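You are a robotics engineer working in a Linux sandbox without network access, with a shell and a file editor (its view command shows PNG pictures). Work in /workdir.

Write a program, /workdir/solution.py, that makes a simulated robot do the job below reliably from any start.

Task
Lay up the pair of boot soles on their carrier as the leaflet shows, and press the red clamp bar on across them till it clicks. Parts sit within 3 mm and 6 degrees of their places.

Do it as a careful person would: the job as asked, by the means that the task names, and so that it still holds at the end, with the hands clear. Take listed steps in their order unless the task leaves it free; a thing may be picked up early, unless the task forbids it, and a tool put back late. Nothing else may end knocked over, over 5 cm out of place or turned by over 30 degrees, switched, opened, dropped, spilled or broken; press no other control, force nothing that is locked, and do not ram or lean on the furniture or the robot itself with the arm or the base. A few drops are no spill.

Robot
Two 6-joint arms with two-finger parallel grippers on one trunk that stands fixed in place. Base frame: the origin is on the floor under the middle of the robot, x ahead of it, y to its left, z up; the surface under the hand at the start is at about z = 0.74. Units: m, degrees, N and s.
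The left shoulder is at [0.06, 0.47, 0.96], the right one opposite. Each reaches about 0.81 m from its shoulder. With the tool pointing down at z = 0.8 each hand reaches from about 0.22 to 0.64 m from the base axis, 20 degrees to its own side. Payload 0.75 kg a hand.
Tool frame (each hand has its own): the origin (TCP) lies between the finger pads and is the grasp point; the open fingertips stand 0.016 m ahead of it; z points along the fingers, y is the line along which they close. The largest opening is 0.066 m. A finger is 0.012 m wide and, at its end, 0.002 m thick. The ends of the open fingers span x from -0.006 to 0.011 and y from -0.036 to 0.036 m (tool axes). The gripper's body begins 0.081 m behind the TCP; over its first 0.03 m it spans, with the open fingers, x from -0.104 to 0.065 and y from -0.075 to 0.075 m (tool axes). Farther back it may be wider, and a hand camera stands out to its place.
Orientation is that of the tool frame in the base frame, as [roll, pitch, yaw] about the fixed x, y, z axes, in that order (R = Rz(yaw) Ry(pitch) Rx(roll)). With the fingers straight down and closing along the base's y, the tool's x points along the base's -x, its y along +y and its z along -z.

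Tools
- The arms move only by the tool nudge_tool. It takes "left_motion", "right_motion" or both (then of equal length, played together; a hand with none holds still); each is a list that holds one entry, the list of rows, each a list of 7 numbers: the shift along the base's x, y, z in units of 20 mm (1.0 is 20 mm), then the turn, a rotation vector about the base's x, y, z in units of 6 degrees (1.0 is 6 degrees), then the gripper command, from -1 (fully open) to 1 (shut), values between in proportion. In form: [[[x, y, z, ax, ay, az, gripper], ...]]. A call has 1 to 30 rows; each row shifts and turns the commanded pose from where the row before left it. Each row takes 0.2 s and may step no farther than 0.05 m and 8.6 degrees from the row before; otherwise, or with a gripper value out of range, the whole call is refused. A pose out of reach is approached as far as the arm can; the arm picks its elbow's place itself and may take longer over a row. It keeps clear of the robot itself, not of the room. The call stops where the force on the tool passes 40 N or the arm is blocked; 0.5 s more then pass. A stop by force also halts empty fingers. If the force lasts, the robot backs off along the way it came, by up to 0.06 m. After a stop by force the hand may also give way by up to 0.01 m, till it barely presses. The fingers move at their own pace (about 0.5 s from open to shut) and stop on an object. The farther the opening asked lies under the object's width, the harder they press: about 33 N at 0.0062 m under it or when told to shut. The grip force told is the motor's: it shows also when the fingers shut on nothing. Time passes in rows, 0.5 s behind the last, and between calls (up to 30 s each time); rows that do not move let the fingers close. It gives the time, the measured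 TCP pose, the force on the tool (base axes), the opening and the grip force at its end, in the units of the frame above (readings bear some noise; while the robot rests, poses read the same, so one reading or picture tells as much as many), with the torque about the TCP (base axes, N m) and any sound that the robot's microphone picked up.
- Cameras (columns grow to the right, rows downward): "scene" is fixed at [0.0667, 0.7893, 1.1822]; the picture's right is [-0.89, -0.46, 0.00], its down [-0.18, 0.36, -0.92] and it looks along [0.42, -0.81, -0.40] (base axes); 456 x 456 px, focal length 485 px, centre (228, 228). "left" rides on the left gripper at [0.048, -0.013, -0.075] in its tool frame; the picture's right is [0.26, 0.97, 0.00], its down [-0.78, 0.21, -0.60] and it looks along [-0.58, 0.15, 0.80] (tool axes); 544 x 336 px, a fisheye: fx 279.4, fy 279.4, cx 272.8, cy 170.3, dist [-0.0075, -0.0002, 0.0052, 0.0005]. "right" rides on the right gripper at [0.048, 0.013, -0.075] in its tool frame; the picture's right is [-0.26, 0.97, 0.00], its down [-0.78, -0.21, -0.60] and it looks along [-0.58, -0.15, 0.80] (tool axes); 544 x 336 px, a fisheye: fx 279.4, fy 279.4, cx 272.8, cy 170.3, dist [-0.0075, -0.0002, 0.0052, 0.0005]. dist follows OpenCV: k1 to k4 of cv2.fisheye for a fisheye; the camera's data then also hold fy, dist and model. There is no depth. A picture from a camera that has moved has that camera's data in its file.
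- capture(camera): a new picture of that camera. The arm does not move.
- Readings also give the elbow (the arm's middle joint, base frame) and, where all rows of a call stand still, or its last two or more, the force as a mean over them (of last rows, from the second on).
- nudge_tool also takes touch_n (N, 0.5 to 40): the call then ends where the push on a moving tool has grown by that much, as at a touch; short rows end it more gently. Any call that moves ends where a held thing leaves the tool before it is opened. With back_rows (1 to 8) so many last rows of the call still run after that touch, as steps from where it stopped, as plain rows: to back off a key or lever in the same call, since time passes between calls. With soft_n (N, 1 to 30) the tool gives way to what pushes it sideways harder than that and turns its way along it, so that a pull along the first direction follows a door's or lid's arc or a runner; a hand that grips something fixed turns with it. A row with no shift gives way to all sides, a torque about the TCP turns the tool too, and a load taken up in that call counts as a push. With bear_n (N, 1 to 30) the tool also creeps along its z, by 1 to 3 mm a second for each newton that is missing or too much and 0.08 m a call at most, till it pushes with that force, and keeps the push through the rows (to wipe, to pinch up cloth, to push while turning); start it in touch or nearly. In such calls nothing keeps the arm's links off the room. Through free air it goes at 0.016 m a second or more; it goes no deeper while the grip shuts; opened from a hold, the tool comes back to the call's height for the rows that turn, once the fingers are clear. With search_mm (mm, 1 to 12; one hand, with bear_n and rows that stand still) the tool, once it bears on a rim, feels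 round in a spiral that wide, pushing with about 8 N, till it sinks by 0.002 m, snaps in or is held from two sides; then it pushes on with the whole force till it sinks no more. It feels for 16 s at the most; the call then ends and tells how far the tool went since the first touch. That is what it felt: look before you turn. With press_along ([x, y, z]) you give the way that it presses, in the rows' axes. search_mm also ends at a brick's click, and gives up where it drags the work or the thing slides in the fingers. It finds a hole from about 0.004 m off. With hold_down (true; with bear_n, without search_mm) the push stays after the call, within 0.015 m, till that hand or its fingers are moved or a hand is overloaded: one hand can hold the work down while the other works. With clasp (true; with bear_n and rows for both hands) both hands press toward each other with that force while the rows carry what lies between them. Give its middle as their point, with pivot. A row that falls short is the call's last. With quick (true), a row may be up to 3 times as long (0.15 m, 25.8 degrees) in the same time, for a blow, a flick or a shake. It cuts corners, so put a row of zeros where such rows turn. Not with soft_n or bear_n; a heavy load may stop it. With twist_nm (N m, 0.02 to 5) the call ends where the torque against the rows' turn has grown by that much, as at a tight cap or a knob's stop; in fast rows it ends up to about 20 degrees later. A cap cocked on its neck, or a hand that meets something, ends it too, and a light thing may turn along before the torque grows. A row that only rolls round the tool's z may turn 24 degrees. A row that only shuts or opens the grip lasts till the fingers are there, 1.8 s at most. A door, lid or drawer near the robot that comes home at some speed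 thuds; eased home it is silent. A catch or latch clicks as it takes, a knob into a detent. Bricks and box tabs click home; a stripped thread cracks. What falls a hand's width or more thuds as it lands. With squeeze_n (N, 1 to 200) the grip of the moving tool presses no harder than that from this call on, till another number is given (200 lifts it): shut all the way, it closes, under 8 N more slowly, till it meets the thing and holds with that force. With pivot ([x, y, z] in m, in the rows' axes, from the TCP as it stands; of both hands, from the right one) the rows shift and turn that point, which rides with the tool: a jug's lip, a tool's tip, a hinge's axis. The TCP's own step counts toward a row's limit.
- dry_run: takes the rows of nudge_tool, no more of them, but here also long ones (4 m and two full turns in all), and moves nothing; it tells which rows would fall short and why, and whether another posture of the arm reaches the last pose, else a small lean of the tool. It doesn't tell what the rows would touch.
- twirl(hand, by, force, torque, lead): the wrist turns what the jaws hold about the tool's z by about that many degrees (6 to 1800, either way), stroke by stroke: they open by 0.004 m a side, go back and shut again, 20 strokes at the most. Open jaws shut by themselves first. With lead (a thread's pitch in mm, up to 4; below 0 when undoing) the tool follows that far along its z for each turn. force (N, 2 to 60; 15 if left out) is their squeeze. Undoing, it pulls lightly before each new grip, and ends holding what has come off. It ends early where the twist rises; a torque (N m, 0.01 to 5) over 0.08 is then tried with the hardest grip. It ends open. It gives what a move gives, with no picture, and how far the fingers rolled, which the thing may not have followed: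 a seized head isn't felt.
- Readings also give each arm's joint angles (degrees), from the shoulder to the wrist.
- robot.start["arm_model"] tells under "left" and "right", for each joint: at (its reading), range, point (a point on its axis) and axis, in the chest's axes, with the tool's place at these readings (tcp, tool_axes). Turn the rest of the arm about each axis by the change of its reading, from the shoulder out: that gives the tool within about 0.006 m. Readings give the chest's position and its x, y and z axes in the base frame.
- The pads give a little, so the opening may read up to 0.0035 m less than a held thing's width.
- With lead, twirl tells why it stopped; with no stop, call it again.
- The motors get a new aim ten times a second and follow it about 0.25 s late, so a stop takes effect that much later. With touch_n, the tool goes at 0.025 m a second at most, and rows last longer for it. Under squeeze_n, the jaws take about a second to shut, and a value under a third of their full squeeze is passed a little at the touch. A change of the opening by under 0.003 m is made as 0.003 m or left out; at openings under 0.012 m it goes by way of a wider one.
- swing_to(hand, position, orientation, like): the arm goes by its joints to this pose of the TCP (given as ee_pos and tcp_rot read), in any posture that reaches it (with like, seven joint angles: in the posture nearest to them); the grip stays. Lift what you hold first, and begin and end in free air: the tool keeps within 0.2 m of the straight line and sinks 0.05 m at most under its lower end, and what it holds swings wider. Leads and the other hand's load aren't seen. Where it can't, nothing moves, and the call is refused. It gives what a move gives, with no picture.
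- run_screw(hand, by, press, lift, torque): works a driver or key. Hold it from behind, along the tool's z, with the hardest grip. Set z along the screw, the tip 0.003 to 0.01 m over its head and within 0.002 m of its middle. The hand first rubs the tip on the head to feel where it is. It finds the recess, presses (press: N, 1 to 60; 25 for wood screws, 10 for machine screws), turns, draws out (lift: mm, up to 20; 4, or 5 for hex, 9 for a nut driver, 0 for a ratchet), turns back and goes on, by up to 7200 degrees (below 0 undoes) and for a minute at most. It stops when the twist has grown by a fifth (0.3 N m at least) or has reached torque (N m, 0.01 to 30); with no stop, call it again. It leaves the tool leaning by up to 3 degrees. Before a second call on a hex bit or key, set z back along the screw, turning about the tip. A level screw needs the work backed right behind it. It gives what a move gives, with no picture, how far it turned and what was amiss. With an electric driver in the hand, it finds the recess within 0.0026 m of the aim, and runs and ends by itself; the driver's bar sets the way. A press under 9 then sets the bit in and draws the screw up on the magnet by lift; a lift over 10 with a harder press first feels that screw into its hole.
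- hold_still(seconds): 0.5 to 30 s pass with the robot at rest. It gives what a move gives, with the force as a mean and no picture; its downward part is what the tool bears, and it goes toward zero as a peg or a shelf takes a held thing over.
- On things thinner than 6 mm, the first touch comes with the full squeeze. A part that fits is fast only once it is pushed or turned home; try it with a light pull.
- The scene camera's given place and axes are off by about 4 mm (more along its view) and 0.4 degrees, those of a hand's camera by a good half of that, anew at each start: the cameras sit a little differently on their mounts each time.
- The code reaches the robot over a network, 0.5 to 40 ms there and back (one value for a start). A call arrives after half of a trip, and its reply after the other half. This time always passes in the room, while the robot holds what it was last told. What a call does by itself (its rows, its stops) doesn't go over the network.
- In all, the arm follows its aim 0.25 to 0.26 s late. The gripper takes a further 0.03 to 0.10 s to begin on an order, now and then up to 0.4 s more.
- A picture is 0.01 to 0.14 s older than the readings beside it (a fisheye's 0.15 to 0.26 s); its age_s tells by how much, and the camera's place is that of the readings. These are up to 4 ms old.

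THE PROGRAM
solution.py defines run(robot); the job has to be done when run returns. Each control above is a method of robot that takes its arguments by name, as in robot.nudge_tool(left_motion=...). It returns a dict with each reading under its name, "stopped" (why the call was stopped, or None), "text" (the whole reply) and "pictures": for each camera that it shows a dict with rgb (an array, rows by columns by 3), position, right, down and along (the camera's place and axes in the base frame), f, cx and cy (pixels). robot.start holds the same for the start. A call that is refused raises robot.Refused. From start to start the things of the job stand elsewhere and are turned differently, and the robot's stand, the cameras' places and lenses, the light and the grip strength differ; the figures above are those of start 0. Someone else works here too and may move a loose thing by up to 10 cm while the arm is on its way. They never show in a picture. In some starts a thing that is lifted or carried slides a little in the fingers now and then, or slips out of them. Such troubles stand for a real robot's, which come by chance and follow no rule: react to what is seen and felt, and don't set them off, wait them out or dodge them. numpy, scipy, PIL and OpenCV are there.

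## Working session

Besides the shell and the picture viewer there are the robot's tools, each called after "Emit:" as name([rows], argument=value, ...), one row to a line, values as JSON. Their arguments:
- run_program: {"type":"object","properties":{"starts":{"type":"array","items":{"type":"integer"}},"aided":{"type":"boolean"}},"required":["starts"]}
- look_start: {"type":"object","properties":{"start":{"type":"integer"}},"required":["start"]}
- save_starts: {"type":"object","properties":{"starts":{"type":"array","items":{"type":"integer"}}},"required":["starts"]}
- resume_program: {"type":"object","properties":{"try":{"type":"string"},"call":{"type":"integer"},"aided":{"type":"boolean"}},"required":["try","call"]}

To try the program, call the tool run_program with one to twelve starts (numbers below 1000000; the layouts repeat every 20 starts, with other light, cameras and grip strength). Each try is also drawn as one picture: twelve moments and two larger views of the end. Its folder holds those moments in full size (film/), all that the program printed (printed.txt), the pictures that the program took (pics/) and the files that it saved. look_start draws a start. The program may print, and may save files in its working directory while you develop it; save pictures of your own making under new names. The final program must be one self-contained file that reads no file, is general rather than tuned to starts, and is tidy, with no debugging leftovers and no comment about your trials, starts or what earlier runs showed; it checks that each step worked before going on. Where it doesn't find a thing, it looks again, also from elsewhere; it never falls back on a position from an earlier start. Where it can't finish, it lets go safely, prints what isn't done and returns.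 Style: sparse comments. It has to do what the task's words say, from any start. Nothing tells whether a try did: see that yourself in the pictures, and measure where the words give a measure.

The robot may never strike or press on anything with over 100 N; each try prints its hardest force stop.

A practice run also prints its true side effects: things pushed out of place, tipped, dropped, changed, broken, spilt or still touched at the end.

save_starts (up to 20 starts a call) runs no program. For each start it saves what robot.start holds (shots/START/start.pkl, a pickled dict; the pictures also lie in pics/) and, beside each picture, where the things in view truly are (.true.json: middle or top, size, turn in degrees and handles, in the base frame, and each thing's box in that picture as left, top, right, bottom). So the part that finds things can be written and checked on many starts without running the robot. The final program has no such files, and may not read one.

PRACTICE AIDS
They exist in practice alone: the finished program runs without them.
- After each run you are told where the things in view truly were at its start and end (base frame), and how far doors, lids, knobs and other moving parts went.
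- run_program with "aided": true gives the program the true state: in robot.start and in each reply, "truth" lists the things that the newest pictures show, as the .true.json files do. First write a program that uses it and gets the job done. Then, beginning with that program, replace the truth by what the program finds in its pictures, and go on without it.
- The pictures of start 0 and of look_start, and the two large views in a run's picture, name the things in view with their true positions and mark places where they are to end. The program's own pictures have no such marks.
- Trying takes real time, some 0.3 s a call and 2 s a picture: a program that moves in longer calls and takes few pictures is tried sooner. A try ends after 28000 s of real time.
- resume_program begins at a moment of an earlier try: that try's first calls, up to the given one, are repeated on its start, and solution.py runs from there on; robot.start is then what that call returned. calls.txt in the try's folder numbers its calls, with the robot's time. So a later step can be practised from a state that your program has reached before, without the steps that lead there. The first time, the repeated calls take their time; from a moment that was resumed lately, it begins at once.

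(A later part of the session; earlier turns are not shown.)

```bash
cd /workdir && sed -n 1,520p solution.py
```

```text
"""Lay up a pair of boot soles on their carrier and press the clamp bar on. Lengths in mm, angles in degrees."""
import contextlib
import copy

import cv2
import numpy as np
from scipy.interpolate import CubicSpline
from scipy.ndimage import gaussian_filter1d
from scipy.spatial.transform import Rotation

# ---------------------------------------------------------------- geometry


def turn(axis, angle):
    a = np.radians(angle)
    i, j = (axis + 1) % 3, (axis + 2) % 3
    T = np.zeros(np.shape(a) + (4, 4))
    T[..., axis, axis] = T[..., 3, 3] = 1
    T[..., i, i] = T[..., j, j] = np.cos(a)
    T[..., j, i] = np.sin(a)
    T[..., i, j] = -np.sin(a)
    return T


def shift(x=0, y=0, z=0):
    T = np.zeros(np.broadcast(x, y, z).shape + (4, 4)) + np.eye(4)
    T[..., 0, 3], T[..., 1, 3], T[..., 2, 3] = x, y, z
    return T


def level(x, y, z, yaw):
    return shift(x, y, z) @ turn(2, yaw)


def pose(R, p):
    T = shift(*p)
    T[:3, :3] = R
    return T


def inv(T):
    return np.linalg.inv(T)


def apply(T, X):
    return np.asarray(X) @ np.swapaxes(T[..., :3, :3], -1, -2) + (T[..., None, :3, 3] if T.ndim > 2 else T[:3, 3])


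def twist(d):
    return pose(Rotation.from_rotvec(d[3:], degrees=True).as_matrix(), d[:3])


def gap_between(A, B):
    """Shift and rotation vector that take B to A, in the common frame."""
    return np.r_[A[:3, 3] - B[:3, 3], Rotation.from_matrix(A[:3, :3] @ B[:3, :3].T).as_rotvec(degrees=True)]


def heading(T):
    return np.degrees(np.arctan2(T[..., 1, 0], T[..., 0, 0]))


def tilt(T):
    return np.degrees(np.arccos(np.clip(T[..., 2, 2], -1, 1)))


def levelled(T, point):
    return level(*apply(T, point), heading(T)) @ shift(*-point)


def wrap(a, period=360):
    return (a + period / 2) % period - period / 2


def norm(v):
    return np.linalg.norm(v, axis=-1)


def unit(v):
    return v / (norm(v)[..., None] + 1e-12)


# ---------------------------------------------------------------- kinematics

SIDE = {'left': 1, 'right': -1}
UPPER, KINK, FORE, HAND = 305.85, 11.227, 300.0, 199.8
DOWN = turn(1, 180)


def shoulder(hand):
    return np.array([60, 470 * SIDE[hand], 960.0])


def links(hand, q):
    """Frames at the six joints, then the tool's."""
    q = np.moveaxis(np.asarray(q, float), -1, 0)
    F = [shift(*shoulder(hand)) @ turn(2, q[0])]
    F.append(F[-1] @ turn(1, q[1] + KINK))
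    F.append(F[-1] @ shift(z=UPPER) @ turn(1, q[2] - KINK))
    F.append(F[-1] @ shift(z=FORE) @ turn(2, q[3]))
    F.append(F[-1] @ turn(1, q[4]))
    F.append(F[-1] @ turn(2, q[5]))
    return F + [F[-1] @ shift(z=HAND)]


def fk(hand, q):
    return links(hand, q)[-1]


def ik(hand, T, straightest=1.0):
    """Joint angles, and by how much the wrist falls short with the elbow no straighter than given."""
    W = T[..., :3, 3] - HAND * T[..., :3, 2] - shoulder(hand)
    waist = np.degrees(np.arctan2(W[..., 1], W[..., 0]))
    longest = np.sqrt(UPPER ** 2 + FORE ** 2 + 2 * UPPER * FORE * np.cos(np.radians(straightest)))
    bend = np.arccos((np.minimum(norm(W), longest) ** 2 - UPPER ** 2 - FORE ** 2) / (2 * UPPER * FORE))
    slope = np.arctan2(norm(W[..., :2]), W[..., 2])
    upper = np.degrees(slope - np.arctan2(FORE * np.sin(bend), UPPER + FORE * np.cos(bend)))
    M = turn(1, -upper - np.degrees(bend)) @ turn(2, -waist) @ T
    wrist = np.degrees(np.arctan2(M[..., 1, 2], M[..., 0, 2])), tilt(M), np.degrees(np.arctan2(M[..., 2, 1], -M[..., 2, 0]))
    return np.stack([waist, upper - KINK, np.degrees(bend) + KINK, *wrist], -1), np.maximum(norm(W) - longest, 0)


def joint_axes(F):
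    return np.array([f[:3, k] for f, k in zip(F, (2, 1, 1, 2, 1, 2))]), np.array([f[:3, 3] for f in F[:6]])


def jacobian(hand, q, point=(0, 0, 0)):
    """Shift of a point of the tool and turn of the tool for one degree of each joint."""
    F = links(hand, q)
    axes, origins = joint_axes(F)
    return np.vstack([np.radians(np.cross(axes, apply(F[-1], point) - origins)).T, axes.T])


def gravity(hand, q):
    """Torque of the arm's own weight at each joint, N m."""
    F = links(hand, q)
    axes, origins = joint_axes(F)
    torque = np.zeros(6)
    for mass, link, centre in ((0.79, 1, (0, 0, 208)), (0.85, 2, (0, 0, 186)), (0.9, 5, (-12, 0, 75))):
        torque[:link + 1] += (np.cross(apply(F[link], centre) - origins, [0, 0, -9.81e-3 * mass]) * axes).sum(1)[:link + 1]
    return torque


# ---------------------------------------------------------------- one soft arm


class Trouble(Exception):
    pass


class Arm:
    """Drives one arm in read joint angles, allowing for the sag and the friction of its joints."""
    SAG = np.array([0, -0.1, 0.35, 0, 0.05, 0]), np.array([0, 0.165, 0, 1.2, 0.3, -2.0])
    BAND = np.array([0.12, 0.5, 0.28, 0.14, 0.17, 0.22]), np.array([0, 0.072, 0, 0, 0, 0])

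    def __init__(self, robot, hand):
        self.robot, self.hand = robot, hand
        self.grip, self.trim, self.heard = -1.0, np.zeros(6), ''
        self.read(robot.start)
        self.aim, self.goal, self.astray = self.q, self.q, True

    def read(self, reply):
        h = self.hand
        self.reply = reply
        self.heard += str(reply.get('heard') or '')
        self.opening = reply[h + '_finger_gap'] * 1000
        R = Rotation.from_euler('xyz', reply[h + '_tcp_rot'], degrees=True).as_matrix()
        T = pose(R, np.array(reply[h + '_ee_pos']) * 1000)
        q = np.array(reply[h + '_joint angles'])[[0, 1, 3, 4, 5, 6]] * np.where([1, 0, 0, 1, 0, 1], -SIDE[h], 1)
        weight = np.r_[[1 / 0.08 ** 2] * 3, [1 / 0.04 ** 2] * 3]
        J = jacobian(h, q)
        self.q = q + np.linalg.solve(J.T * weight @ J + np.eye(6) / 0.04 ** 2, J.T * weight @ gap_between(T, fk(h, q)))

    def sync(self, q):
        """An absolute move, after which the commanded pose is known."""
        aim = q - self.spring(q)[0]
        T = fk(self.hand, aim)
        angles = Rotation.from_matrix(T[:3, :3]).as_euler('xyz', degrees=True)
        self.read(self.robot.swing_to(hand=self.hand, position=(T[:3, 3] / 1000).tolist(), orientation=angles.tolist()))
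        self.aim, self.astray = aim, False

    def withdraw(self):
        self.nudge([[0, 0, 0.7, 0, 0, 0, self.grip]] * 5)
        self.sync(ik(self.hand, fk(self.hand, self.q), 25)[0].clip(-170, 170))

    def spring(self, q):
        torque = gravity(self.hand, q)
        return self.SAG[0] + self.SAG[1] * torque + self.trim, self.BAND[0] + self.BAND[1] * abs(torque)

    def send(self, aims, **options):
        rows = []
        for aim in aims:
            start, count = self.aim, 0
            while True:
                count += 1
                T = fk(self.hand, np.linspace(start, aim, count + 1))
                steps = np.array([gap_between(b, a) for a, b in zip(T, T[1:])])
                if norm(steps[:, :3]).max() < 48 and norm(steps[:, 3:]).max() < 8.4:
                    break
            rows += [[*(d / [20, 20, 20, 6, 6, 6]).tolist(), float(self.grip)] for d in steps]
            self.aim = np.array(aim)
        for k in range(0, len(rows), 30):
            self.nudge(rows[k:k + 30], **options)
            if self.reply['stopped'] or 'out of reach' in self.reply['text']:
                self.astray = True
                raise Trouble(f"the {self.hand} arm stopped: {self.reply['stopped'] or 'out of reach'}")

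    def nudge(self, rows, **options):
        self.read(self.robot.nudge_tool(**{self.hand + '_motion': [rows]}, **options))

    def follow(self, path, free, onward):
        """Run through joint angles, one row each; then take the tension out so that the arm does not creep.

        Free moves show the sag. An onward move starts from where the last one was meant to end, and so keeps its error."""
        path = np.vstack([self.goal if onward else self.q, path])
        aims, way, self.goal = [], np.zeros(6), path[-1]
        for a, b in zip(path, path[1:]):
            sag, band = self.spring(a)
            new = np.where(abs(b - a) > 0.02, np.sign(b - a), way)
            if not aims or new[1] != way[1]:
                aims.append(a - sag + 0.8 * band * new)
            way = new
            sag, band = self.spring(b)
            aims.append(b - sag + band * way)
        self.send(aims + [aims[-1]] * 2 + [path[-1] - sag])
        if free:
            self.trim += 0.25 * (self.q - path[-1]).clip(-0.5, 0.5) * (np.ptp(path, axis=0) > 1)

    def rest(self):
        self.send([self.q - self.spring(self.q)[0]])

        self.grip = float(np.clip(1 - opening / 33, -1, 1))

    def jaws(self, opening):
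        self.set_grip(opening)
        self.send([self.aim] * 2)


# ---------------------------------------------------------------- shapes, each in its own frame with its underside at z = 0

TABLE, BOARD, SPACERS, PLATE, FLOOR, RIM, POST, PIN = 740.0, 749.0, 761.0, 750.5, 778.0, 782.0, 787.4, 798.3
SUNK = FLOOR - 6
SOLE = [(-149.8, 74.5), (-148.2, 61.8), (-142.6, 50.4), (-133.4, 41.4), (-120.9, 35.3), (-104.8, 32.1), (-83.3, 31.9),
        (-54.0, 34.5), (-30.7, 38.2), (-15.5, 38.6), (-1.6, 33.2), (16.4, 23.0), (35.7, 14.6), (55.1, 10.1), (76.4, 8.7),
        (96.7, 10.4), (113.7, 14.9), (127.6, 22.2), (138.3, 32.1), (145.6, 43.8), (148.8, 56.4), (147.6, 69.4),
        (142.2, 82.4), (133.1, 94.1), (120.3, 104.1), (103.6, 112.1), (83.6, 117.8), (62.8, 120.7), (41.4, 119.7),
        (9.8, 114.9), (-18.0, 112.5), (-46.8, 113.2), (-80.6, 115.9), (-103.0, 116.0), (-119.5, 113.1), (-132.5, 107.1),
        (-142.0, 98.4), (-147.8, 87.4)]
HEEL_GROOVE = [(0, 33.67), (15.38, 33.81), (30.63, 31.9), (44.79, 26.1), (55.02, 14.85), (58.43, 0)]
TOE_GROOVE = [(0, 45.57), (15.28, 42.15), (29.88, 36.53), (42.66, 27.57), (51.91, 15.02), (55.82, 0)]
# x, y, z and yaw of each place in the left sole, in the carrier's frame; the right sole mirrors them
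PLACES = {
    'heel cushion': (-104, 73.96, SUNK, 0),
    'shank': (-22.06, 74.38, SUNK, -2.31),
    'forefoot pad': (69.29, 64.26, SUNK, -7),
    'heel counter': (-83, 73.94, SUNK, 180),
    'toe guard': (84.85, 62.44, SUNK, -6.49),
    'insole': (0, 70, RIM, 0),
}


def place(kind, side):
    if kind == 'clamp bar':
        return level(0, 0, POST, 90)
    x, y, z, yaw = PLACES[kind]
    return level(x, y * side, z, yaw * side)


def spline(points, count, closed=False, cut=0):
    P = np.vstack([points, points[:1]]) if closed else np.array(points, float)
    s = np.r_[0, np.cumsum(norm(np.diff(P, axis=0)))]
    P = CubicSpline(s, P, bc_type='periodic' if closed else 'not-a-knot')(np.linspace(0, s[-1], 600))
    s = np.r_[0, np.cumsum(norm(np.diff(P, axis=0)))]
    at = np.linspace(cut, s[-1] - cut, count, endpoint=not closed)
    return np.stack([np.interp(at, s, c) for c in P.T], 1)


def horseshoe(half, count, cut=0):
    return spline(np.vstack([np.multiply(half, [1, -1]), half[-2::-1]]), count, cut=cut)


def circle(radius, count):
    a = np.linspace(0, 2 * np.pi, count, endpoint=False)
    return radius * np.c_[np.cos(a), np.sin(a)]


def trapezoid(length, rear, front, radius, count):
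    V = np.array([(-length, -rear), (length, -front), (length, front), (-length, rear)]) / 2
    P = []
    for before, corner, after in zip(np.roll(V, 1, 0), V, np.roll(V, -1, 0)):
        u, v = unit(before - corner), unit(after - corner)
        half = np.arccos(u @ v) / 2
        a = np.arctan2(u[0], -u[1]) + np.linspace(0, np.pi - 2 * half, 12)
        P += list(corner + unit(u + v) * radius / np.sin(half) + radius * np.c_[np.cos(a), np.sin(a)])
    P = np.array(P + P[:1])
    s = np.r_[0, np.cumsum(norm(np.diff(P, axis=0)))]
    return np.stack([np.interp(np.linspace(0, s[-1], count, endpoint=False), s, c) for c in P.T], 1)


def tangents(P, closed=True):
    return unit(np.roll(P, -1, 0) - np.roll(P, 1, 0) if closed else np.gradient(P, axis=0, edge_order=2))


def normals(P, closed=True):
    return tangents(P, closed)[:, ::-1] * [1, -1]


def lifted(P, z):
    return np.c_[P, np.broadcast_to(z, len(P))]


class Shape:
    """A plate, flat or bent: rings around its border, the way out of it there, and convex cells that fill it."""
    grain = 1

    def __init__(self, rings, out, cells, inside, outside):
        self.rings, self.out, self.cells, self.inside, self.outside = rings, out, cells, inside, outside
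        self.along = tangents(rings.mean(1))
        self.points = np.vstack([rings[::2, 0], rings[::2, -1]])
        self.centre = (self.points.min(0) + self.points.max(0)) / 2
        self.foot = self.points[self.points[:, 2] < 0.01]

    def edges(self, eye):
        """Edge points, the way along and out of each, and its tone: 1 if lighter inside, -1 if darker, 0 if told by colour."""
        side = unit(np.cross(self.along, self.rings.mean(1) - eye))
        side *= np.sign((side * self.out).sum(1))[:, None]
        outermost = np.einsum('nij,nj->ni', self.rings, side).argmax(1)
        return self.rings[np.arange(len(side)), outermost], self.along, side, np.zeros(len(side))

    def hub(self, pinch):
        """The point about which it can turn in fingers that hold it at a spot."""
        return pinch

    def squashed(self, axis, width):
        S = pose(np.eye(3) + (width / np.ptp(self.points @ axis) - 1) * np.outer(axis, axis), (0, 0, 0))
        cells = [apply(S, cell) for cell in self.cells]
        return Shape(apply(S, self.rings), self.out, cells, apply(S, self.inside), apply(S, self.outside))

    def sunk(self, depth):
        """What shows of it in a pocket."""
        shape = copy.copy(self)
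        shape.rings = np.maximum(self.rings, [-np.inf, -np.inf, depth])
        shape.cells = [np.maximum(cell, [-np.inf, -np.inf, depth]) for cell in self.cells]
        return shape


class Bar(Shape):
    def edges(self, eye):
        """The rim of its hole counts too, as its ends are often out of sight."""
        hole = circle(5.5, 24)
        rim = lifted(hole, 14), lifted(tangents(hole), 0), lifted(-normals(hole), 0), np.ones(len(hole))
        return [np.concatenate(pair) for pair in zip(super().edges(eye), rim)]


def slab(outline, height, bevel, slices=1, kind=Shape):
    n = normals(outline)
    profile = (bevel, 0), (0, bevel), (0, height - bevel), (bevel, height)
    rings = np.stack([lifted(outline - n * inset, z) for inset, z in profile], 1)
    cuts = np.linspace(outline[:, 0].min(), outline[:, 0].max(), slices + 1)
    slack = norm(outline[1] - outline[0])
    cells = [rings[(outline[:, 0] > a - slack) & (outline[:, 0] < b + slack)].reshape(-1, 3) for a, b in zip(cuts, cuts[1:])]
    inside, outside = lifted(np.vstack([outline - n * 2.5, outline - n * 6]), height), lifted(outline + n * 6, height)
    return kind(rings, lifted(n, 0), cells, inside, outside)


class Wall(Shape):
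    def __init__(self, groove, offset, thickness, flare, cut, heights, bow, pale):
        u = np.linspace(-1, 1, 49)
        curve = horseshoe(groove, len(u), cut)
        n = normals(curve, False)
        self.base = curve + n * (offset + thickness / 2 + bow[0] * u ** 2 + bow[1] * u ** 4)[:, None]
        self.normal, self.flare = n, flare
        self.height = CubicSpline(np.linspace(-1, 1, 9), np.r_[heights[::-1], heights[1:]])(u)

        def sheet(share, out=0):
            return lifted(self.base + n * (out + flare * self.height * share)[:, None], self.height * share)

        rise = np.linspace(0.1, 0.9, 18)
        faces = [np.vstack([sheet(0, d), [sheet(s, d)[-1] for s in rise],
                            sheet(1, d)[::-1], [sheet(s, d)[0] for s in rise[::-1]]]) for d in (-thickness / 2, thickness / 2)]
        ends, up = lifted(tangents(curve, False), 0), np.tile([0, 0, 1], (len(u), 1))
        out = np.vstack([-up, [ends[-1]] * len(rise), up, [-ends[0]] * len(rise)])
        corners = np.stack([sheet(s, d) for s in (0, 1) for d in (-thickness / 2, thickness / 2)], 1)
        cells = [corners[k:k + 3].reshape(-1, 3) for k in range(0, len(u) - 1, 2)]
        inside = np.vstack([sheet(s)[1:-1] for s in (0.15, 0.5, 0.85)])
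        outside = np.vstack([sheet(0.15, 12), sheet(0.15, -12), sheet(0.85, 12), sheet(0.85, -12), sheet(1) + [0, 0, 10]])
        super().__init__(np.stack(faces, 1), out, cells, inside, outside)
        self.rings = np.maximum(self.rings, [-np.inf, -np.inf, 2 * pale])
        self.grain = 1 if pale else 0.5
        self.pale, self.top, self.shown = pale, out[:, 2] > 0, np.ones(len(out), bool)
        tips, way, across = [0, -1] * 4, tangents(sheet(1), False), lifted(n, 0)
        self.band = (np.vstack([sheet(1, -thickness / 2)[1:-1], sheet(1, thickness / 2)[1:-1], sheet(1)[tips]]),
                     np.vstack([way[1:-1], way[1:-1], across[tips]]),
                     np.vstack([-across[1:-1], across[1:-1], way[tips] * np.tile([[-1], [1]], (4, 1))]))

    def edges(self, eye):
        """From near by, the top shows as a band: lighter than the faces and, on a dark wall, darker than what is behind."""
        edges = super().edges(eye)
        if norm(eye) > 260:
            return [a[self.shown] for a in edges]
        X, _, out = self.band
        tone = self.pale | ((unit(eye - X) * out).sum(1) > 0.08)
        return [np.concatenate([a[self.shown & ~self.top], b]) for a, b in zip(edges, (*self.band, tone))]

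    def hub(self, pinch):
        k = norm(self.base - pinch[:2]).argmin().clip(3, len(self.base) - 4)
        radius = norm(self.base[k + 3] - self.base[k - 3]) / norm(self.normal[k + 3] - self.normal[k - 3])
        return pinch - np.r_[self.normal[k], 0] * min(radius, 120)

    def sunk(self, depth):
        shape = copy.copy(self)
        shape.shown = self.rings[:, 0, 2] > depth + 4
        return shape


def insole(side):
    sole = spline(SOLE, 200, True)
    outline = (sole - normals(sole) * 8.85 - [0, PLACES['insole'][1]]) * [1, side]
    return slab(outline[::side], 5, 0.3, 24)


SHAPES = {
    'heel cushion': slab(circle(18.5, 60), 10, 0.7),
    'shank': slab(trapezoid(89.3, 17.4, 17.4, 5.8, 110), 10, 0.7, 4),
    'forefoot pad': slab(trapezoid(51.4, 41.5, 59.5, 10.2, 96), 10, 0.7),
    'heel counter': Wall(np.add(HEEL_GROOVE, [0.6, 0]), 0.89, 2.2, 0.071, 2.1, [52.9, 50.9, 45, 36.6, 25], (0.1, -0.72), True),
    'toe guard': Wall(TOE_GROOVE, 1.1, 2.0, 0.047, 0.85, [34.6, 33.5, 30.25, 26, 18.9], (0.45, -0.7), False),
    'left insole': insole(1),
    'right insole': insole(-1),
    'clamp bar': slab(trapezoid(210, 24, 24, 1, 180), 14, 0.5, 10, Bar),
}


class Carrier:
    """The edges of both soles; each is lighter on its inner side."""
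    cells, grain = (), 1

    def __init__(self):
        self.sole = spline(SOLE, 200, True)
        self.pockets = {'heel cushion': circle(19.5, 40), 'shank': trapezoid(91.13, 19.23, 19.23, 6.8, 70),
                        'forefoot pad': trapezoid(53.1, 43.1, 61.44, 11.05, 60)}
        curves = [(np.eye(4), lifted(self.sole, RIM), normals(self.sole), False)]
        curves += [(place(kind, 1), lifted(P, 6), -normals(P), False) for kind, P in self.pockets.items()]
        for kind, half in (('heel counter', HEEL_GROOVE), ('toe guard', TOE_GROOVE)):
            P = horseshoe(half, 50, 2)
            curves.append((place(kind, 1), lifted(P, 6), normals(P, False), True))
        both = lambda parts: np.vstack([np.vstack(parts) * [1, side, 1] for side in (1, -1)])
        self.points = both([apply(T, P) for T, P, _, _ in curves])
        self.out = both([lifted(n, 0) @ T[:3, :3].T for T, _, n, _ in curves])
        self.groove = np.tile(np.concatenate([[groove] * len(P) for _, P, _, groove in curves]), 2)
        self.centre = np.array([0, 0, FLOOR])
        self.inside = both([lifted(self.sole - normals(self.sole) * 14, RIM)])
        self.outside = both([lifted(self.sole + normals(self.sole) * 7, RIM)])

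    def edges(self, eye):
        sight = eye - self.points
        seen = ~self.groove | ((sight * self.out).sum(1) < 0.85 * sight[:, 2])
        return self.points[seen], np.cross([0, 0, 1], self.out[seen]), self.out[seen], np.ones(seen.sum())


CARRIER = Carrier()
FINGERTIP = np.array([2.4, 0, 17.3])
# one finger in the tool's frame, y counted from its pad
WEDGE = np.array([(7.2, 0.2, 17.6), (7.8, 2, 17.6), (-2.5, 0.2, 17.6), (-3, 2, 17.6),
                  (19.3, 27.4, -40), (21, 6.5, -47), (-29.8, 7.9, -60), (-24, 28, -60)])
BOSS = np.array([(x, y, z) for y in (6.3, 26.5)
                 for x, z in [*(circle(9, 12) + [20.5, -51]), (22, -74), (-24, -74), (-24, -58)]])


def fingers(cell, opening):
    return [(cell + [0, opening / 2, 0]) * [1, side, 1] for side in (1, -1)]


class Fingers:
    """The straight edges of the open fingers."""
    cells, grain = (), 1
    centre = FINGERTIP

    def __init__(self, opening):
        lines = [(WEDGE[a], WEDGE[b], np.linspace(lo, hi, n), out) for a, b, lo, hi, n, out in
                 ((1, 4, 0.04, 0.6, 24, (1, 0, 0)), (2, 6, 0.04, 0.75, 24, (0, -1, 0)), (0, 2, 0.25, 0.75, 6, (0, -1, 1)))]
        self.points = np.vstack(fingers(np.vstack([a + (b - a) * t[:, None] for a, b, t, _ in lines]), opening))
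        self.along = np.vstack(fingers(np.vstack([[unit(b - a)] * len(t) for a, b, t, _ in lines]), 0))
        self.out = np.vstack(fingers(np.vstack([[out] * len(t) for _, _, t, out in lines]), 0))

    def edges(self, eye):
        return self.points, self.along, self.out, -np.ones(len(self.out))


# ---------------------------------------------------------------- pictures


def mount(hand):
    s = SIDE[hand]
    return shift(47.7, -12.8 * s, -74.8) @ turn(2, -14.85 * s) @ turn(1, -36.64) @ turn(2, 90)


def ramp(value, zero, one):
    return np.clip((value - zero) / (one - zero), 0, 1)


def grown(image, radius):
    return cv2.dilate(image, cv2.getStructuringElement(cv2.MORPH_ELLIPSE, (2 * radius + 1,) * 2))


def sample(image, uv):
    flat = np.clip(uv, -9, 9999).reshape(-1, 2).astype(np.float32)
    rows = np.resize(flat, (-(-len(flat) // 1024) or 1, 1024, 2))
    values = cv2.remap(image, rows, None, cv2.INTER_LINEAR, borderMode=cv2.BORDER_REPLICATE)
    return values.reshape(-1, *image.shape[2:])[:len(flat)].reshape(uv.shape[:-1] + image.shape[2:])


class View:
    """A hand camera's picture. Its pose, T, is the best estimate of the true one."""

    def __init__(self, picture, arm, white):
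        self.hand, self.opening = arm.hand, arm.opening
        self.rgb = picture['rgb'].astype(np.float32)
        self.focal, self.middle = np.array([picture['f'], picture['fy']]), np.array([picture['cx'], picture['cy']])
        self.dist = picture['dist']
```

```bash
cd /workdir && sed -n 520,1015p solution.py
```

```text
        self.dist = picture['dist']
        axes = Rotation.from_matrix(np.array([picture['right'], picture['down'], picture['along']]).T).as_matrix()
        self.T = pose(axes, np.array(picture['position']) * 1000)
        moved = gap_between(self.T @ inv(mount(arm.hand)), fk(arm.hand, arm.q))
        self.q = arm.q + np.linalg.lstsq(jacobian(arm.hand, arm.q), moved, rcond=None)[0]
        self.white = white
        self.frame = np.zeros(self.rgb.shape[:2], np.uint8)
        v, u = np.indices(self.frame.shape)
        self.frame[3:-3, 3:-3] = 1
        self.frame[np.hypot(u - self.middle[0], v - self.middle[1]) > 295] = 0
        self.free = self.frame
        self.likeness = {}

    def project(self, X, T=np.eye(4)):
        c = apply(inv(self.T) @ T, X)
        r = norm(c[..., :2]) + 1e-9
        a = np.minimum(np.arctan2(r, c[..., 2]), 1.6)
        return c[..., :2] * (a * np.polyval([*self.dist[::-1], 1], a * a) / r)[..., None] * self.focal + self.middle

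    def paint(self, cells, T, grow=0, scale=1):
        mask = np.zeros(np.multiply(self.frame.shape, scale), np.uint8)
        for cell in cells:
            uv = (self.project(cell, T) + 0.5) * scale - 0.5
            cv2.fillConvexPoly(mask, cv2.convexHull((uv * 16).astype(np.int32)), 1, 8, 4)
        return grown(mask, grow) if grow else mask

    def hide_fingers(self, tool):
        along = np.array([0, 0.25, 0.5])[:, None, None, None]
        cells = [(c[:, None] + (c - c[:, None]) * along).reshape(-1, 3) for c in fingers(WEDGE, self.opening)]
        self.free = self.frame & ~self.paint(cells, tool, 3) & ~self.paint(fingers(BOSS, self.opening), tool, 5) & 1

    def without(self, parts):
        """The pixels that show neither the fingers nor any of these parts."""
        mask = self.free
        for part in parts:
            mask = mask & ~self.paint(part.shape.cells, part.pose, 4) & 1
        return mask

    def colour(self, name):
        """How much each pixel looks like a thing of that colour, 0 to 1. A clipped channel may truly be brighter."""
        if name not in self.likeness:
            rgb = cv2.GaussianBlur(self.rgb, (0, 0), 0.7)
            clipped, rgb = ramp(rgb, 242, 252), rgb / self.white.astype(np.float32)
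            guesses = [rgb + clipped * (gain * rgb.max(2, keepdims=True) - rgb) for gain in (1, 1.18)]
            self.likeness[name] = np.max([likeness(guess, name) for guess in guesses], 0)
        return self.likeness[name]


def outline(view, shape, T, free):
    """The visible edge points of a shape, their pixels, and the outward normals and tones there."""
    X, along, out, tone = shape.edges(apply(inv(T), view.T[:3, 3]))
    uv = view.project(X, T)
    n = unit(view.project(X + along * 0.01, T) - uv)[:, ::-1] * [1, -1]
    spread = (n * (view.project(X + out * 0.01, T) - uv)).sum(1) * 100
    n *= np.sign(spread)[:, None]
    seen = (sample(free, uv) > 0) & (abs(spread) > 0.4)
    if shape.cells:
        seen &= (tone != 0) | (sample(view.paint(shape.cells, T, scale=2), (uv + n * 1.5) * 2 + 0.5) == 0)
    return X[seen], uv[seen], n[seen], tone[seen, None]


def find_edges(view, colour, uv, n, tone, reach):
    """Offset along each normal to the likeliest edge, and whether there is one."""
    s = np.arange(-reach - 2.5, reach + 2.6, 0.5)
    line = uv[:, None] + n[:, None] * s[:, None]
    slope = gaussian_filter1d(sample(view.rgb, line), 1.2, axis=1, order=1) * 2
    like = sample(view.colour(colour), line)
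    strength = np.where(tone, -tone * slope.mean(2), norm(slope) / 1.7)
    worth = np.where(tone, 1, 0.15 + np.clip(np.roll(like, 4, 1) - np.roll(like, -4, 1), 0, 1))
    peak = (strength > np.roll(strength, 1, 1)) & (strength >= np.roll(strength, -1, 1)) & (strength > 2.5) & (abs(s) <= reach)
    score = np.where(peak, worth * np.sqrt(abs(strength)) * np.exp(-1.5 * (s / reach) ** 2), 0)
    k = score.argmax(1).clip(1, len(s) - 2)
    a, b, c = (strength[np.arange(len(k)), k + d] for d in (-1, 0, 1))
    return s[k] + (0.25 * (a - c) / np.minimum(a - 2 * b + c, -1e-6)).clip(-0.5, 0.5), score.max(1) > 0


class Fit:
    """Pose of a shape refined on its edges in some views. A prior is a pose and its spread in the axes of a frame."""

    def __init__(self, views, shape, colour, T, spread, prior=None, frame=None, free=None):
        prior = T if prior is None else prior
        frame = pose(np.eye(3), apply(prior, shape.centre)) if frame is None else frame
        free = free or [view.free for view in views]
        stiffness = np.diag(1 / np.square(spread))
        self.T = T
        for reach in np.maximum(np.array([6, 5, 4, 3, 2, 2]) * shape.grain, 2):
            away = gap_between(inv(frame) @ self.T @ inv(prior) @ frame, np.eye(4))
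            H, b, misses = stiffness.copy(), -stiffness @ away, []
            for view, mask in zip(views, free):
                X, uv, n, tone = outline(view, shape, self.T, mask)
                if len(X) < 3:
                    continue
                offset, found = find_edges(view, colour, uv, n, tone, reach)
                X = apply(inv(frame) @ self.T, X)
                G = np.stack([((view.project(X + d * 0.01, frame) - uv) * n).sum(1) * 100 for d in np.eye(3)], 1)
                J = np.hstack([G, np.radians(np.cross(X, G))])
                weight = found / (1 + (offset / (0.25 * reach)) ** 2) / (0.4 * reach) ** 2
                H += J.T * weight @ J
                b += J.T * weight @ offset
                misses += list(np.where(found, abs(offset), 9))
            self.T = frame @ twist(np.linalg.solve(H, b)) @ inv(frame) @ self.T
        self.count = len(misses)
        self.share = np.sum(np.exp(-0.5 * np.square(np.divide(misses, 0.8 if len(views) == 1 else 1.3)))) / (self.count + 5)
        self.covariance = inv(H)


JITTER = np.vstack([np.zeros(6), np.random.default_rng(0).normal(size=(200, 6))])


def lock(views, shape, colour, T, span, spread, frame=None, free=None, tries=3):
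    """Search the poses within a span of T for the shape's contrast, and refine the best of them."""
    frame = pose(np.eye(3), apply(T, shape.centre)) if frame is None else frame
    free = free or [view.free for view in views]
    moved = lambda d: frame @ shift(*d.T[:3]) @ turn(0, d.T[3]) @ turn(1, d.T[4]) @ turn(2, d.T[5]) @ inv(frame) @ T
    likes = [cv2.GaussianBlur(np.dstack([view.colour(colour), view.colour('light')]), (0, 0), 1.5 * shape.grain)
             for view in views]

    def contrast(d, about):
        score = -0.5 * np.square(d / spread).sum(1)
        for view, mask, like in zip(views, free, likes):
            X, _, n, tone = (a[::len(a) // 200 + 1] for a in outline(view, shape, about, mask))
            uv, n = view.project(X, moved(d)), 2.5 * shape.grain * n
            step = np.tanh(3 / shape.grain * (sample(like, uv - n) - sample(like, uv + n)))
            score += (np.where(tone.T, tone.T * step[..., 1], step[..., 0]) * sample(mask, uv)).sum(1)
        return score

    grid = np.stack(np.meshgrid(*[np.linspace(-s, s, 2 * int(min(np.ceil(s / 2), 6)) + 1) for s in span]), -1).reshape(-1, 6)
    score, fits = contrast(grid, T), []
    for _ in range(tries):
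        best = grid[score.argmax()]
        score[abs(grid - best).max(1) < 3.1] = -np.inf
        for scale in (1, 1, 0.6, 0.4) * (shape.grain < 1):
            near = best + JITTER * scale * np.minimum(spread, 2) / 1.5
            best = near[contrast(near, moved(best)).argmax()]
        fits.append(Fit(views, shape, colour, moved(best), spread, T, frame, free))
        if fits[-1].share > 0.8 or np.isinf(score).all():
            break
    return max(fits, key=lambda fit: fit.share)


def search(views, free, shape, colour, z, box, yaws, count=2, cell=2.5):
    """Level poses at height z, in a box of the table, at which all views show the shape's colour and none around it."""
    x, y = np.meshgrid(np.arange(box[0], box[1], cell), np.arange(box[2], box[3], cell), indexing='ij')
    points = np.vstack([shape.inside, shape.outside])
    weights = np.r_[np.full(len(shape.inside), 1 / len(shape.inside)), np.full(len(shape.outside), -1 / len(shape.outside))]
    floors = np.round((points[:, 2] - points[0, 2]) / 8) * 8 + points[0, 2]
    centre = shape.centre * [1, 1, 0]
    half = int(norm(points[:, :2] - centre[:2]).max() / cell) + 2
    scores = np.zeros((len(yaws),) + x.shape, np.float32)
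    for floor in np.unique(floors):
        uvs = [view.project(np.stack([x, y, np.full_like(x, z + floor)], -1)) for view in views]
        like = np.array([sample(view.colour(colour), uv) for view, uv in zip(views, uvs)])
        seen = np.array([sample(mask, uv) for mask, uv in zip(free, uvs)]) > 0
        least, mean = np.where(seen, like, 9).min(0), (like * seen).sum(0) / np.maximum(seen.sum(0), 1)
        layer = np.where(seen.any(0), (least + mean) / 2, 0.2)
        for score, yaw in zip(scores, yaws):
            kernel = np.zeros((2 * half + 1,) * 2, np.float32)
            i, j, _ = (np.round(apply(turn(2, yaw), points[floors == floor] - centre) / cell).astype(int) + half).T
            np.add.at(kernel, (i, j), weights[floors == floor])
            score += cv2.filter2D(layer.astype(np.float32), -1, kernel)
    found = []
    for _ in range(count):
        k, i, j = np.unravel_index(scores.argmax(), scores.shape)
        found.append((scores[k, i, j], level(x[i, j], y[i, j], z, yaws[k]) @ shift(*-centre)))
        scores[abs(wrap(np.array(yaws) - yaws[k])) < 35, max(i - 5, 0):i + 6, max(j - 5, 0):j + 6] = -9
    return found


def covered(view, shape, colour, T, free):
    """The likeness of each pixel that the shape would fill."""
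    return view.colour(colour)[(view.paint(shape.cells, T) & free).view(bool)]


def tumble(views, free, shape, colour, T):
    """The pose about where T is, however tilted, in which the shape covers most of its colour."""
    random, middle = np.random.default_rng(0), shift(*shape.centre)
    scored = lambda P: (sum((covered(view, shape, colour, P, mask) - 0.45).sum() for view, mask in zip(views, free)), P)
    pool = [scored(T)]
    for scale in np.geomspace(1, 0.05, 16):
        pool += [scored(P @ middle @ twist(random.normal(size=6) * scale * np.repeat([8, 30], 3)) @ inv(middle))
                 for _, P in pool for _ in range(120 // len(pool))]
        pool = sorted(pool, key=lambda entry: -entry[0])[:8]
    T = pool[0][1]
    return T if T[2, 2] > 0 or isinstance(shape, Wall) else T @ middle @ turn(0, 180) @ inv(middle)


# ---------------------------------------------------------------- where the arms and the carrier truly are


class Calibration:
    """Kalman filter over each arm's joint offsets, flex and camera mount, and the carrier's x, y and yaw, at first and now."""
    SPREAD = [2, 2, 2, 3, 3, 3] + [0.08, 0.15, 0.5, 1.0] + [0.2, 0.2, 0.2, 0.3, 0.3, 0.3]

    def __init__(self):
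        self.P = np.diag(np.square(self.SPREAD * 2 + [0] * 6))
        self.x = np.zeros(len(self.P))
        self.mounts, self.mounted = {hand: mount(hand) for hand in SIDE}, dict.fromkeys(SIDE, False)

    def block(self, hand):
        return np.arange(len(self.SPREAD)) + len(self.SPREAD) * (hand == 'right')

    def offsets(self, hand, q, x=None):
        own = (self.x if x is None else x)[self.block(hand)]
        return own[:6] + np.r_[0, own[6:10], 0] * (gravity(hand, q) - [0, 8, 4, 0, 0, 0])

    def tool(self, hand, q, x=None):
        return fk(hand, q + self.offsets(hand, q, x))

    def mount(self, hand, x=None):
        own = (self.x if x is None else x)[self.block(hand)]
        return shift(*FINGERTIP) @ twist(own[10:]) @ shift(*-FINGERTIP) @ self.mounts[hand]

    def camera(self, view, x=None):
        return self.tool(view.hand, view.q, x) @ self.mount(view.hand, x)

    def reading(self, hand, q):
        """What the joints read when they truly stand at q."""
        return q - self.offsets(hand, q - self.offsets(hand, q))

    def carrier(self, x=None):
        a, b, yaw = (self.x if x is None else x)[-3:]
        return level(a, b, 0, yaw)

    def desk(self):
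        """Where the carrier stood at first; the boards lie to either side of that."""
        return self.carrier(self.x[:-3])

    def begin(self, T):
        self.x[-6:] = [T[0, 3], T[1, 3], heading(T)] * 2
        self.P[-6:, -6:] = np.tile(np.diag([40, 40, 10]) ** 2, (2, 2))

    def doubt(self, hand):
        self.P[self.block(hand), self.block(hand)] += np.square(self.SPREAD) / 50

    def loosen(self, mm, T=None):
        if T is not None:
            self.x[-3:] = T[0, 3], T[1, 3], heading(T)
        self.P[-3:, -3:] += np.diag([mm, mm, mm / 4]) ** 2

    def update(self, view, fit):
        """Take in a fit of the carrier in a view."""
        seen, middle = inv(view.T) @ fit.T, shift(*CARRIER.centre)
        miss = lambda x: gap_between(self.camera(view, x) @ seen @ middle, self.carrier(x) @ middle)
        noise = 4 * fit.covariance + np.diag([0.4] * 3 + [0.1] * 3) ** 2
        x = self.x.copy()
        for _ in range(2):
            r = miss(x)
            H = np.zeros((6, len(x)))
            for k in [*self.block(view.hand), -3, -2, -1]:
                H[:, k] = (r - miss(x + np.eye(len(x))[k] * 1e-3)) * 1e3
            K = self.P @ H.T @ inv(H @ self.P @ H.T + noise)
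            x = self.x + K @ (r + H @ (x - self.x))
        self.x, self.P = x, self.P - K @ H @ self.P
        self.P = (self.P + self.P.T) / 2
        view.T = self.camera(view)
        view.carrier = view.T @ seen


def cast(pixels):
    """The colour cast of the light, from pixels of something white; shadows and clipped ones are left out."""
    light = pixels.mean(1)
    good = (light > np.percentile(light, 30)) & (pixels.max(1) < 250) | (light == np.sort(light)[len(light) // 2])
    return np.median(pixels[good] / light[good, None], 0)


def likeness(rgb, name):
    r, g, b = np.moveaxis(np.log(rgb + 6), -1, 0)
    light, red, blue = np.exp((r + g + b) / 3), r - g, b - g
    return {
        'light': lambda: ramp(np.log(light), 3.4, 5.3),
        'blue': lambda: (ramp(blue - red, 0.25, 0.6) * ramp(blue, 0.08, 0.22)
                         * np.maximum(ramp(light, 60, 95), ramp(red, -0.7, -0.9))),
        'yellow': lambda: ramp(blue, -0.28, -0.55) * ramp(red, 0.32, 0.2),
        'orange': lambda: ramp(red, 0.16, 0.32) * ramp(blue, -0.15, -0.35),
        'teal': lambda: ramp(red, -0.3, -0.6) * ramp(blue, 0.25, 0.12),
        'red': lambda: ramp(red, 0.3, 0.7) * ramp(blue, -0.3, -0.15),
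        'white': lambda: ramp(np.hypot(red - 0.01, blue + 0.03), 0.17, 0.07) * ramp(light, 50, 75),
        'black': lambda: np.maximum(ramp(np.hypot(red + 0.01, blue - 0.02), 0.22, 0.08) * ramp(light, 190, 80),
                                    ramp(light, 60, 35)),
    }[name]()


# ---------------------------------------------------------------- room for the hand


def cloud(cells, spacing):
    """Points along the edges and diagonals of convex cells."""
    P = []
    for cell in cells:
        a, b = (cell[k] for k in np.triu_indices(len(cell), 1))
        P.append((a + (b - a) * np.linspace(0, 1, 40)[:, None, None]).reshape(-1, 3))
    P = np.vstack(P)
    return P[np.unique(np.round(P / spacing), axis=0, return_index=True)[1]]


def box(x, y, z):
    return np.stack(np.meshgrid(x, y, z), -1).reshape(-1, 3).astype(float)


FINGER = np.vstack([WEDGE, cloud([WEDGE], 6), cloud([BOSS], 16)])
BODY = [box((-20, 20), (-75, 75), (-81, -111)), box((30, 66), (-35, 35), (-68, -111)),
        box((-104, -60), (-25, 25), (-93, -111))]
BODY = np.vstack(BODY + [cloud(BODY, 22)])


def hand_points(opening):
    return np.vstack(fingers(FINGER, opening) + [BODY])


def leaning(lean):
    """Poses of the tool that lean sideways with the lowest corner of the fingers at z = 0."""
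    return shift(z=5 * abs(np.sin(np.radians(lean)))) @ turn(1, lean) @ DOWN @ shift(*-FINGERTIP)


class Relief:
    """Height of whatever stands at each spot, from polygons with their heights."""
    CELL, CORNER, SIZE = 2, np.array([-200, -900]), (900, 640)

    def __init__(self, patches, ground):
        self.maps = {0: np.full(self.SIZE, ground, np.float32)}
        for height, polygon in sorted(patches, key=lambda patch: patch[0]):
            corners = ((polygon[:, :2] - self.CORNER) / self.CELL * 16).astype(np.int32)
            cv2.fillPoly(self.maps[0], [corners], float(max(height, ground)), 8, 4)

    def clearance(self, X, margin=0):
        """How far the lowest of some points lies over all that is within a margin of it."""
        if margin not in self.maps:
            self.maps[margin] = grown(self.maps[0], margin // self.CELL)
        j, i = np.moveaxis(np.rint((X[..., :2] - self.CORNER) / self.CELL).astype(int), -1, 0)
        return (X[..., 2] - self.maps[margin][i.clip(0, self.SIZE[0] - 1), j.clip(0, self.SIZE[1] - 1)]).min(-1)


def patches(cells, T):
    placed = [apply(T, cell).astype(np.float32) for cell in cells]
    return [(P[:, 2].max(), cv2.convexHull(P[:, :2].copy())[:, 0]) for P in placed]


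def fixtures(carrier, desk):
    """The carrier, and room left for the leaflet and other things that lie behind and beside the boards."""
    inner = CARRIER.sole - normals(CARRIER.sole) * 3.5
    rim = np.vstack([CARRIER.sole, CARRIER.sole[:1], inner[:1], inner[::-1]])
    own = [(z, P * [1, side]) for side in (1, -1) for z, P in ((FLOOR, CARRIER.sole), (RIM, rim))]
    own += [(PLATE, trapezoid(330, 270, 270, 1, 200)), (POST + 1, circle(9.5, 16)), (PIN, circle(4.5, 12))]
    strip = lambda x, y0, y1: np.array([(x, y0), (900, y0), (900, y1), (x, y1)])
    others = [(760 + 1.3 * k, strip(235 + k, -300, 200)) for k in range(0, 180, 15)] + [(790, strip(235, -700, 700))]
    others += [(815, strip(-300, 530 * side, 900 * side)) for side in (1, -1)]
    return [(z + T[2, 3], apply(T, lifted(P, 0))) for T, flat in ((carrier, own), (desk, others)) for z, P in flat]


def spacers(part):
    """The two blocks that an insole lies on at first."""
    return [(SPACERS, apply(part.pose, lifted(trapezoid(26, 46, 46, 1, 40) + [x, 4 * part.side], 0))) for x in (-88, 80)]


def strain(hand, T):
    """How near a pose of the tool takes the joints to their limits and the wrist to the chest; infinite if out of reach."""
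    _, upper, elbow, forearm, pitch, roll = np.moveaxis(ik(hand, T)[0], -1, 0)
    wrist = T[..., 0, 3] - HAND * T[..., 0, 2]
    near = np.array([ramp(upper, 55, 67), ramp(elbow - KINK, 40, 10), ramp(abs(forearm), 80, 150),
                     ramp(pitch, 30, 10), ramp(pitch, 105, 120), ramp(abs(roll), 148, 168), ramp(wrist, 250, 200)])
    return np.where((near >= 1).any(0), np.inf, (near ** 2).sum(0))


def awkwardness(hand, tools, opening, relief):
    """Cost of working at each of some poses of the tool."""
    cost = strain(hand, tools) + strain(hand, shift(z=45) @ tools)
    able = np.isfinite(cost)
    X = apply(tools[able], hand_points(opening))
    body = relief.clearance(X[:, -len(BODY):], 14)
    tight, loose = np.minimum(relief.clearance(X, 2), body), relief.clearance(X, 6)
    cost[able] += np.select([tight < -16, tight < -1.5], [np.inf, 12 - tight], ramp(loose, 0, -6)) + 2 * ramp(body, 15, 0)
    return cost


# ---------------------------------------------------------------- the parts and how to hold them

# colour, width between the fingers, depth of the seat, play in it, turns that leave the part alike
KINDS = {
    'heel cushion': ('blue', 38, 6, 1.0, range(0, 360, 15)),
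    'shank': ('yellow', 18, 6, 1.1, (0, 180)),
    'forefoot pad': ('orange', 55, 6, 1.0, (0,)),
    'heel counter': ('white', 3, 6, 1.6, (0,)),
    'toe guard': ('black', 3, 6, 1.6, (0,)),
    'insole': ('teal', 57, 0, 1.5, (0,)),
    'clamp bar': ('red', 24, PIN - POST, 2.0, (0, 180)),
}
# where the left insole's waist can lie, with the insole across both soles between the post and the walls
CROSSINGS = [(-47, -10, 89), (-46, 0, 89), (-45, 10, 89), (-45, 20, 89), (-45, 40, 87), (-46, 60, 87),
             (45, 0, -91), (47, -20, -89)]
# spots on the left board, from the carrier's middle
BOARD_SPOTS = [(-70, 195), (0, 195), (-60, 235), (0, 235), (60, 235), (-60, 285), (0, 285)]


def pinches(kind, side, shape):
    """Frames whose y is a line to close along and whose origin is for the lowest corner of the fingers, with their costs."""
    if isinstance(shape, Wall):
        found = []
        for k in range(6, 43, 3):
            n, z = np.r_[shape.normal[k], 0], max(shape.height[k] - 15, 12)
            up, along = unit(n * shape.flare + [0, 0, 1]), np.cross([0, 0, 1], n)
            frame = pose(np.c_[along, np.cross(up, along), up], np.r_[shape.base[k], z] + n * shape.flare * z)
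            found.append((frame, ((k - 24) / 24) ** 2))
        return found
    slanted = [(level(17.5 - 17.6 * np.tan(np.radians(abs(yaw))), 0, 3.9, yaw), (yaw / 18) ** 2)
               for yaw in (-24, -17, -10, 10, 17, 24)]
    return {
        'heel cushion': [(level(0, 0, 4.6, yaw), 0) for yaw in range(0, 180, 15)],
        'shank': [(level(x, 0, 4.6, 0), (x / 25) ** 2) for x in range(-30, 31, 10)],
        'forefoot pad': [(level(0, 0, 4.6, 90), 0)] + slanted,
        'insole': [(level(x, y * side, z, yaw * side), yaw / 10 + (z == 0))
                   for x, y, yaw in ((-22, 5.6, 0), (-34, 5.1, 3)) for z in (0, -2.7)],
        'clamp bar': [(level(x, 0, 4, 0), (x / 45) ** 2) for x in range(-60, 61, 20)],
    }[kind]


def in_sight(hand, X, opening):
    """Which points in the tool's frame its camera sees past the fingers."""
    eye, c = mount(hand)[:3, 3], unit(apply(inv(mount(hand)), X))
    framed = (abs(unit(c[..., :2]) * np.arccos(c[..., 2:])) < [0.9, 0.56]).all(-1)
    front = np.cross(WEDGE[4] - WEDGE[1], [0, 1, 0])
    way = (WEDGE[1] - eye) @ front / ((X - eye) @ front)
    _, y, z = np.moveaxis(eye + (X - eye) * way[..., None], -1, 0)
    return framed & ~((0 < way) & (way < 1) & (0 < abs(y) - opening / 2) & (abs(y) - opening / 2 < 11 - 0.45 * z))


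class Part:
    def __init__(self, kind, side):
        self.kind, self.side = kind, side
        self.name = {1: 'left ', -1: 'right ', 0: ''}[side] + kind
        self.shape = SHAPES.get(self.name) or SHAPES[kind]
        self.colour, self.width, self.depth, self.play, self.turns = KINDS[kind]
        self.opening = min(self.width + 15, 66)
        self.stout = kind in ('heel cushion', 'shank', 'forefoot pad', 'clamp bar')
        self.place = place(kind, side)
        self.pose, self.seated, self.fumbles = None, False, 0
        self.grasps, self.costs = self.ways_to_hold()

    def ways_to_hold(self):
        """Poses of the tool in the part's frame. Those cost least that give the hand's camera a full view from above."""
        frames, costs = map(np.array, zip(*pinches(self.kind, self.side, self.shape)))
        k, flip, lean = (a.ravel() for a in np.meshgrid(range(len(frames)), (0, 180), np.arange(-55, 46, 5)))
        tools = frames[k] @ turn(2, flip) @ shift(-0.1 * lean) @ leaning(lean)
        gap = self.width + (3 if self.width > 5 else -3)
        shown = np.array([in_sight(hand, apply(inv(tools), self.shape.points), gap).mean(1) for hand in SIDE])
        cost = costs[k] + ((lean - 20) / 40) ** 2 + (lean / 45) ** 2 + 2 * (1 - shown) ** 2
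        cost += 6 * ramp(lean, 10, -10) * (self.depth > 0)
        free = Relief(patches(self.shape.cells, np.eye(4)), -99).clearance(apply(tools, hand_points(self.opening)), 2) > 0
        return tools[free], cost[:, free]

    def shun(self, grasp):
        apart = norm(self.grasps[:, :3, 3] - grasp[:3, 3]) + 40 * norm(self.grasps[:, :3, 0] - grasp[:3, 0])
        self.costs = self.costs + 1.5 * ramp(apart, 30, 5)

    def places(self, carrier):
        return carrier @ self.place @ turn(2, np.array(self.turns))


def stations(part, carrier, desk, relief):
    """Free spots where a part can be put down to be taken anew: on a board, or, for an insole, across the soles."""
    def top(T, margin):
        return -relief.clearance(apply(T, lifted(np.vstack([part.shape.points, part.shape.inside])[:, :2], 0)), margin)

    T = np.array([level(x, y * side, 0, yaw) for side in (1, -1) for x, y in BOARD_SPOTS for yaw in range(0, 360, 30)])
    T = T @ shift(*-part.shape.centre[:2])
    T = shift(z=BOARD) @ desk @ T[(top(desk @ T, 8) < BOARD + 2) & (abs(apply(T, part.shape.foot)[..., 1]).min(1) > 160)]
    if part.kind == 'insole':
        x, y, yaw = np.transpose(CROSSINGS)
        across = carrier @ level(x, y * part.side, 0, yaw * part.side) @ shift(22, -5.6 * part.side)
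        T = np.vstack([T, shift(z=top(across, 0)) @ across])
    return T[T[:, 2, 3] < POST]


def plan(part, carrier, desk, relief, held=None, aside=False):
    """The cheapest hand and grasp, and where to take the part with them: to its place, or to a station on the way there."""
    def costs(poses, hands=SIDE, grasps=part.grasps, own=part.costs / 2):
        tools = (poses[:, None] @ grasps).reshape(-1, 4, 4)
        each = [awkwardness(hand, tools, part.opening, relief).reshape(len(poses), len(grasps)) for hand in hands]
        return np.stack(each, 1) + own

    goals, slack = part.places(carrier), shift(z=5 if held else 1.5)
    lands = slack @ goals
    first = ([held[0]], held[1][None], 0) if held else (list(SIDE), part.grasps, part.costs / 2)
    start = 0 if held else costs(part.pose[None])
    total = start + costs(lands, *first) + 100 * aside
    if total.min() > 4.5 + 2 * bool(held):
        halts = stations(part, carrier, desk, relief)
        take, leave = costs(halts), costs(slack @ halts)
        onward = (take + costs(lands).min(0)).min((1, 2), initial=np.inf) + 3
        second = (leave + onward[:, None, None]).min(0, initial=np.inf)
        onward = np.minimum(onward, (take + second).min((1, 2), initial=np.inf) + 3)
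        total = np.vstack([total, start + (costs(slack @ halts, *first) if held else leave) + onward[:, None, None]])
        goals = np.vstack([goals, halts])
    goal, hand, grasp = np.unravel_index(total.argmin(), total.shape)
    return total.min(), first[0][hand], first[1][grasp], goals[goal], goal < len(lands)
```

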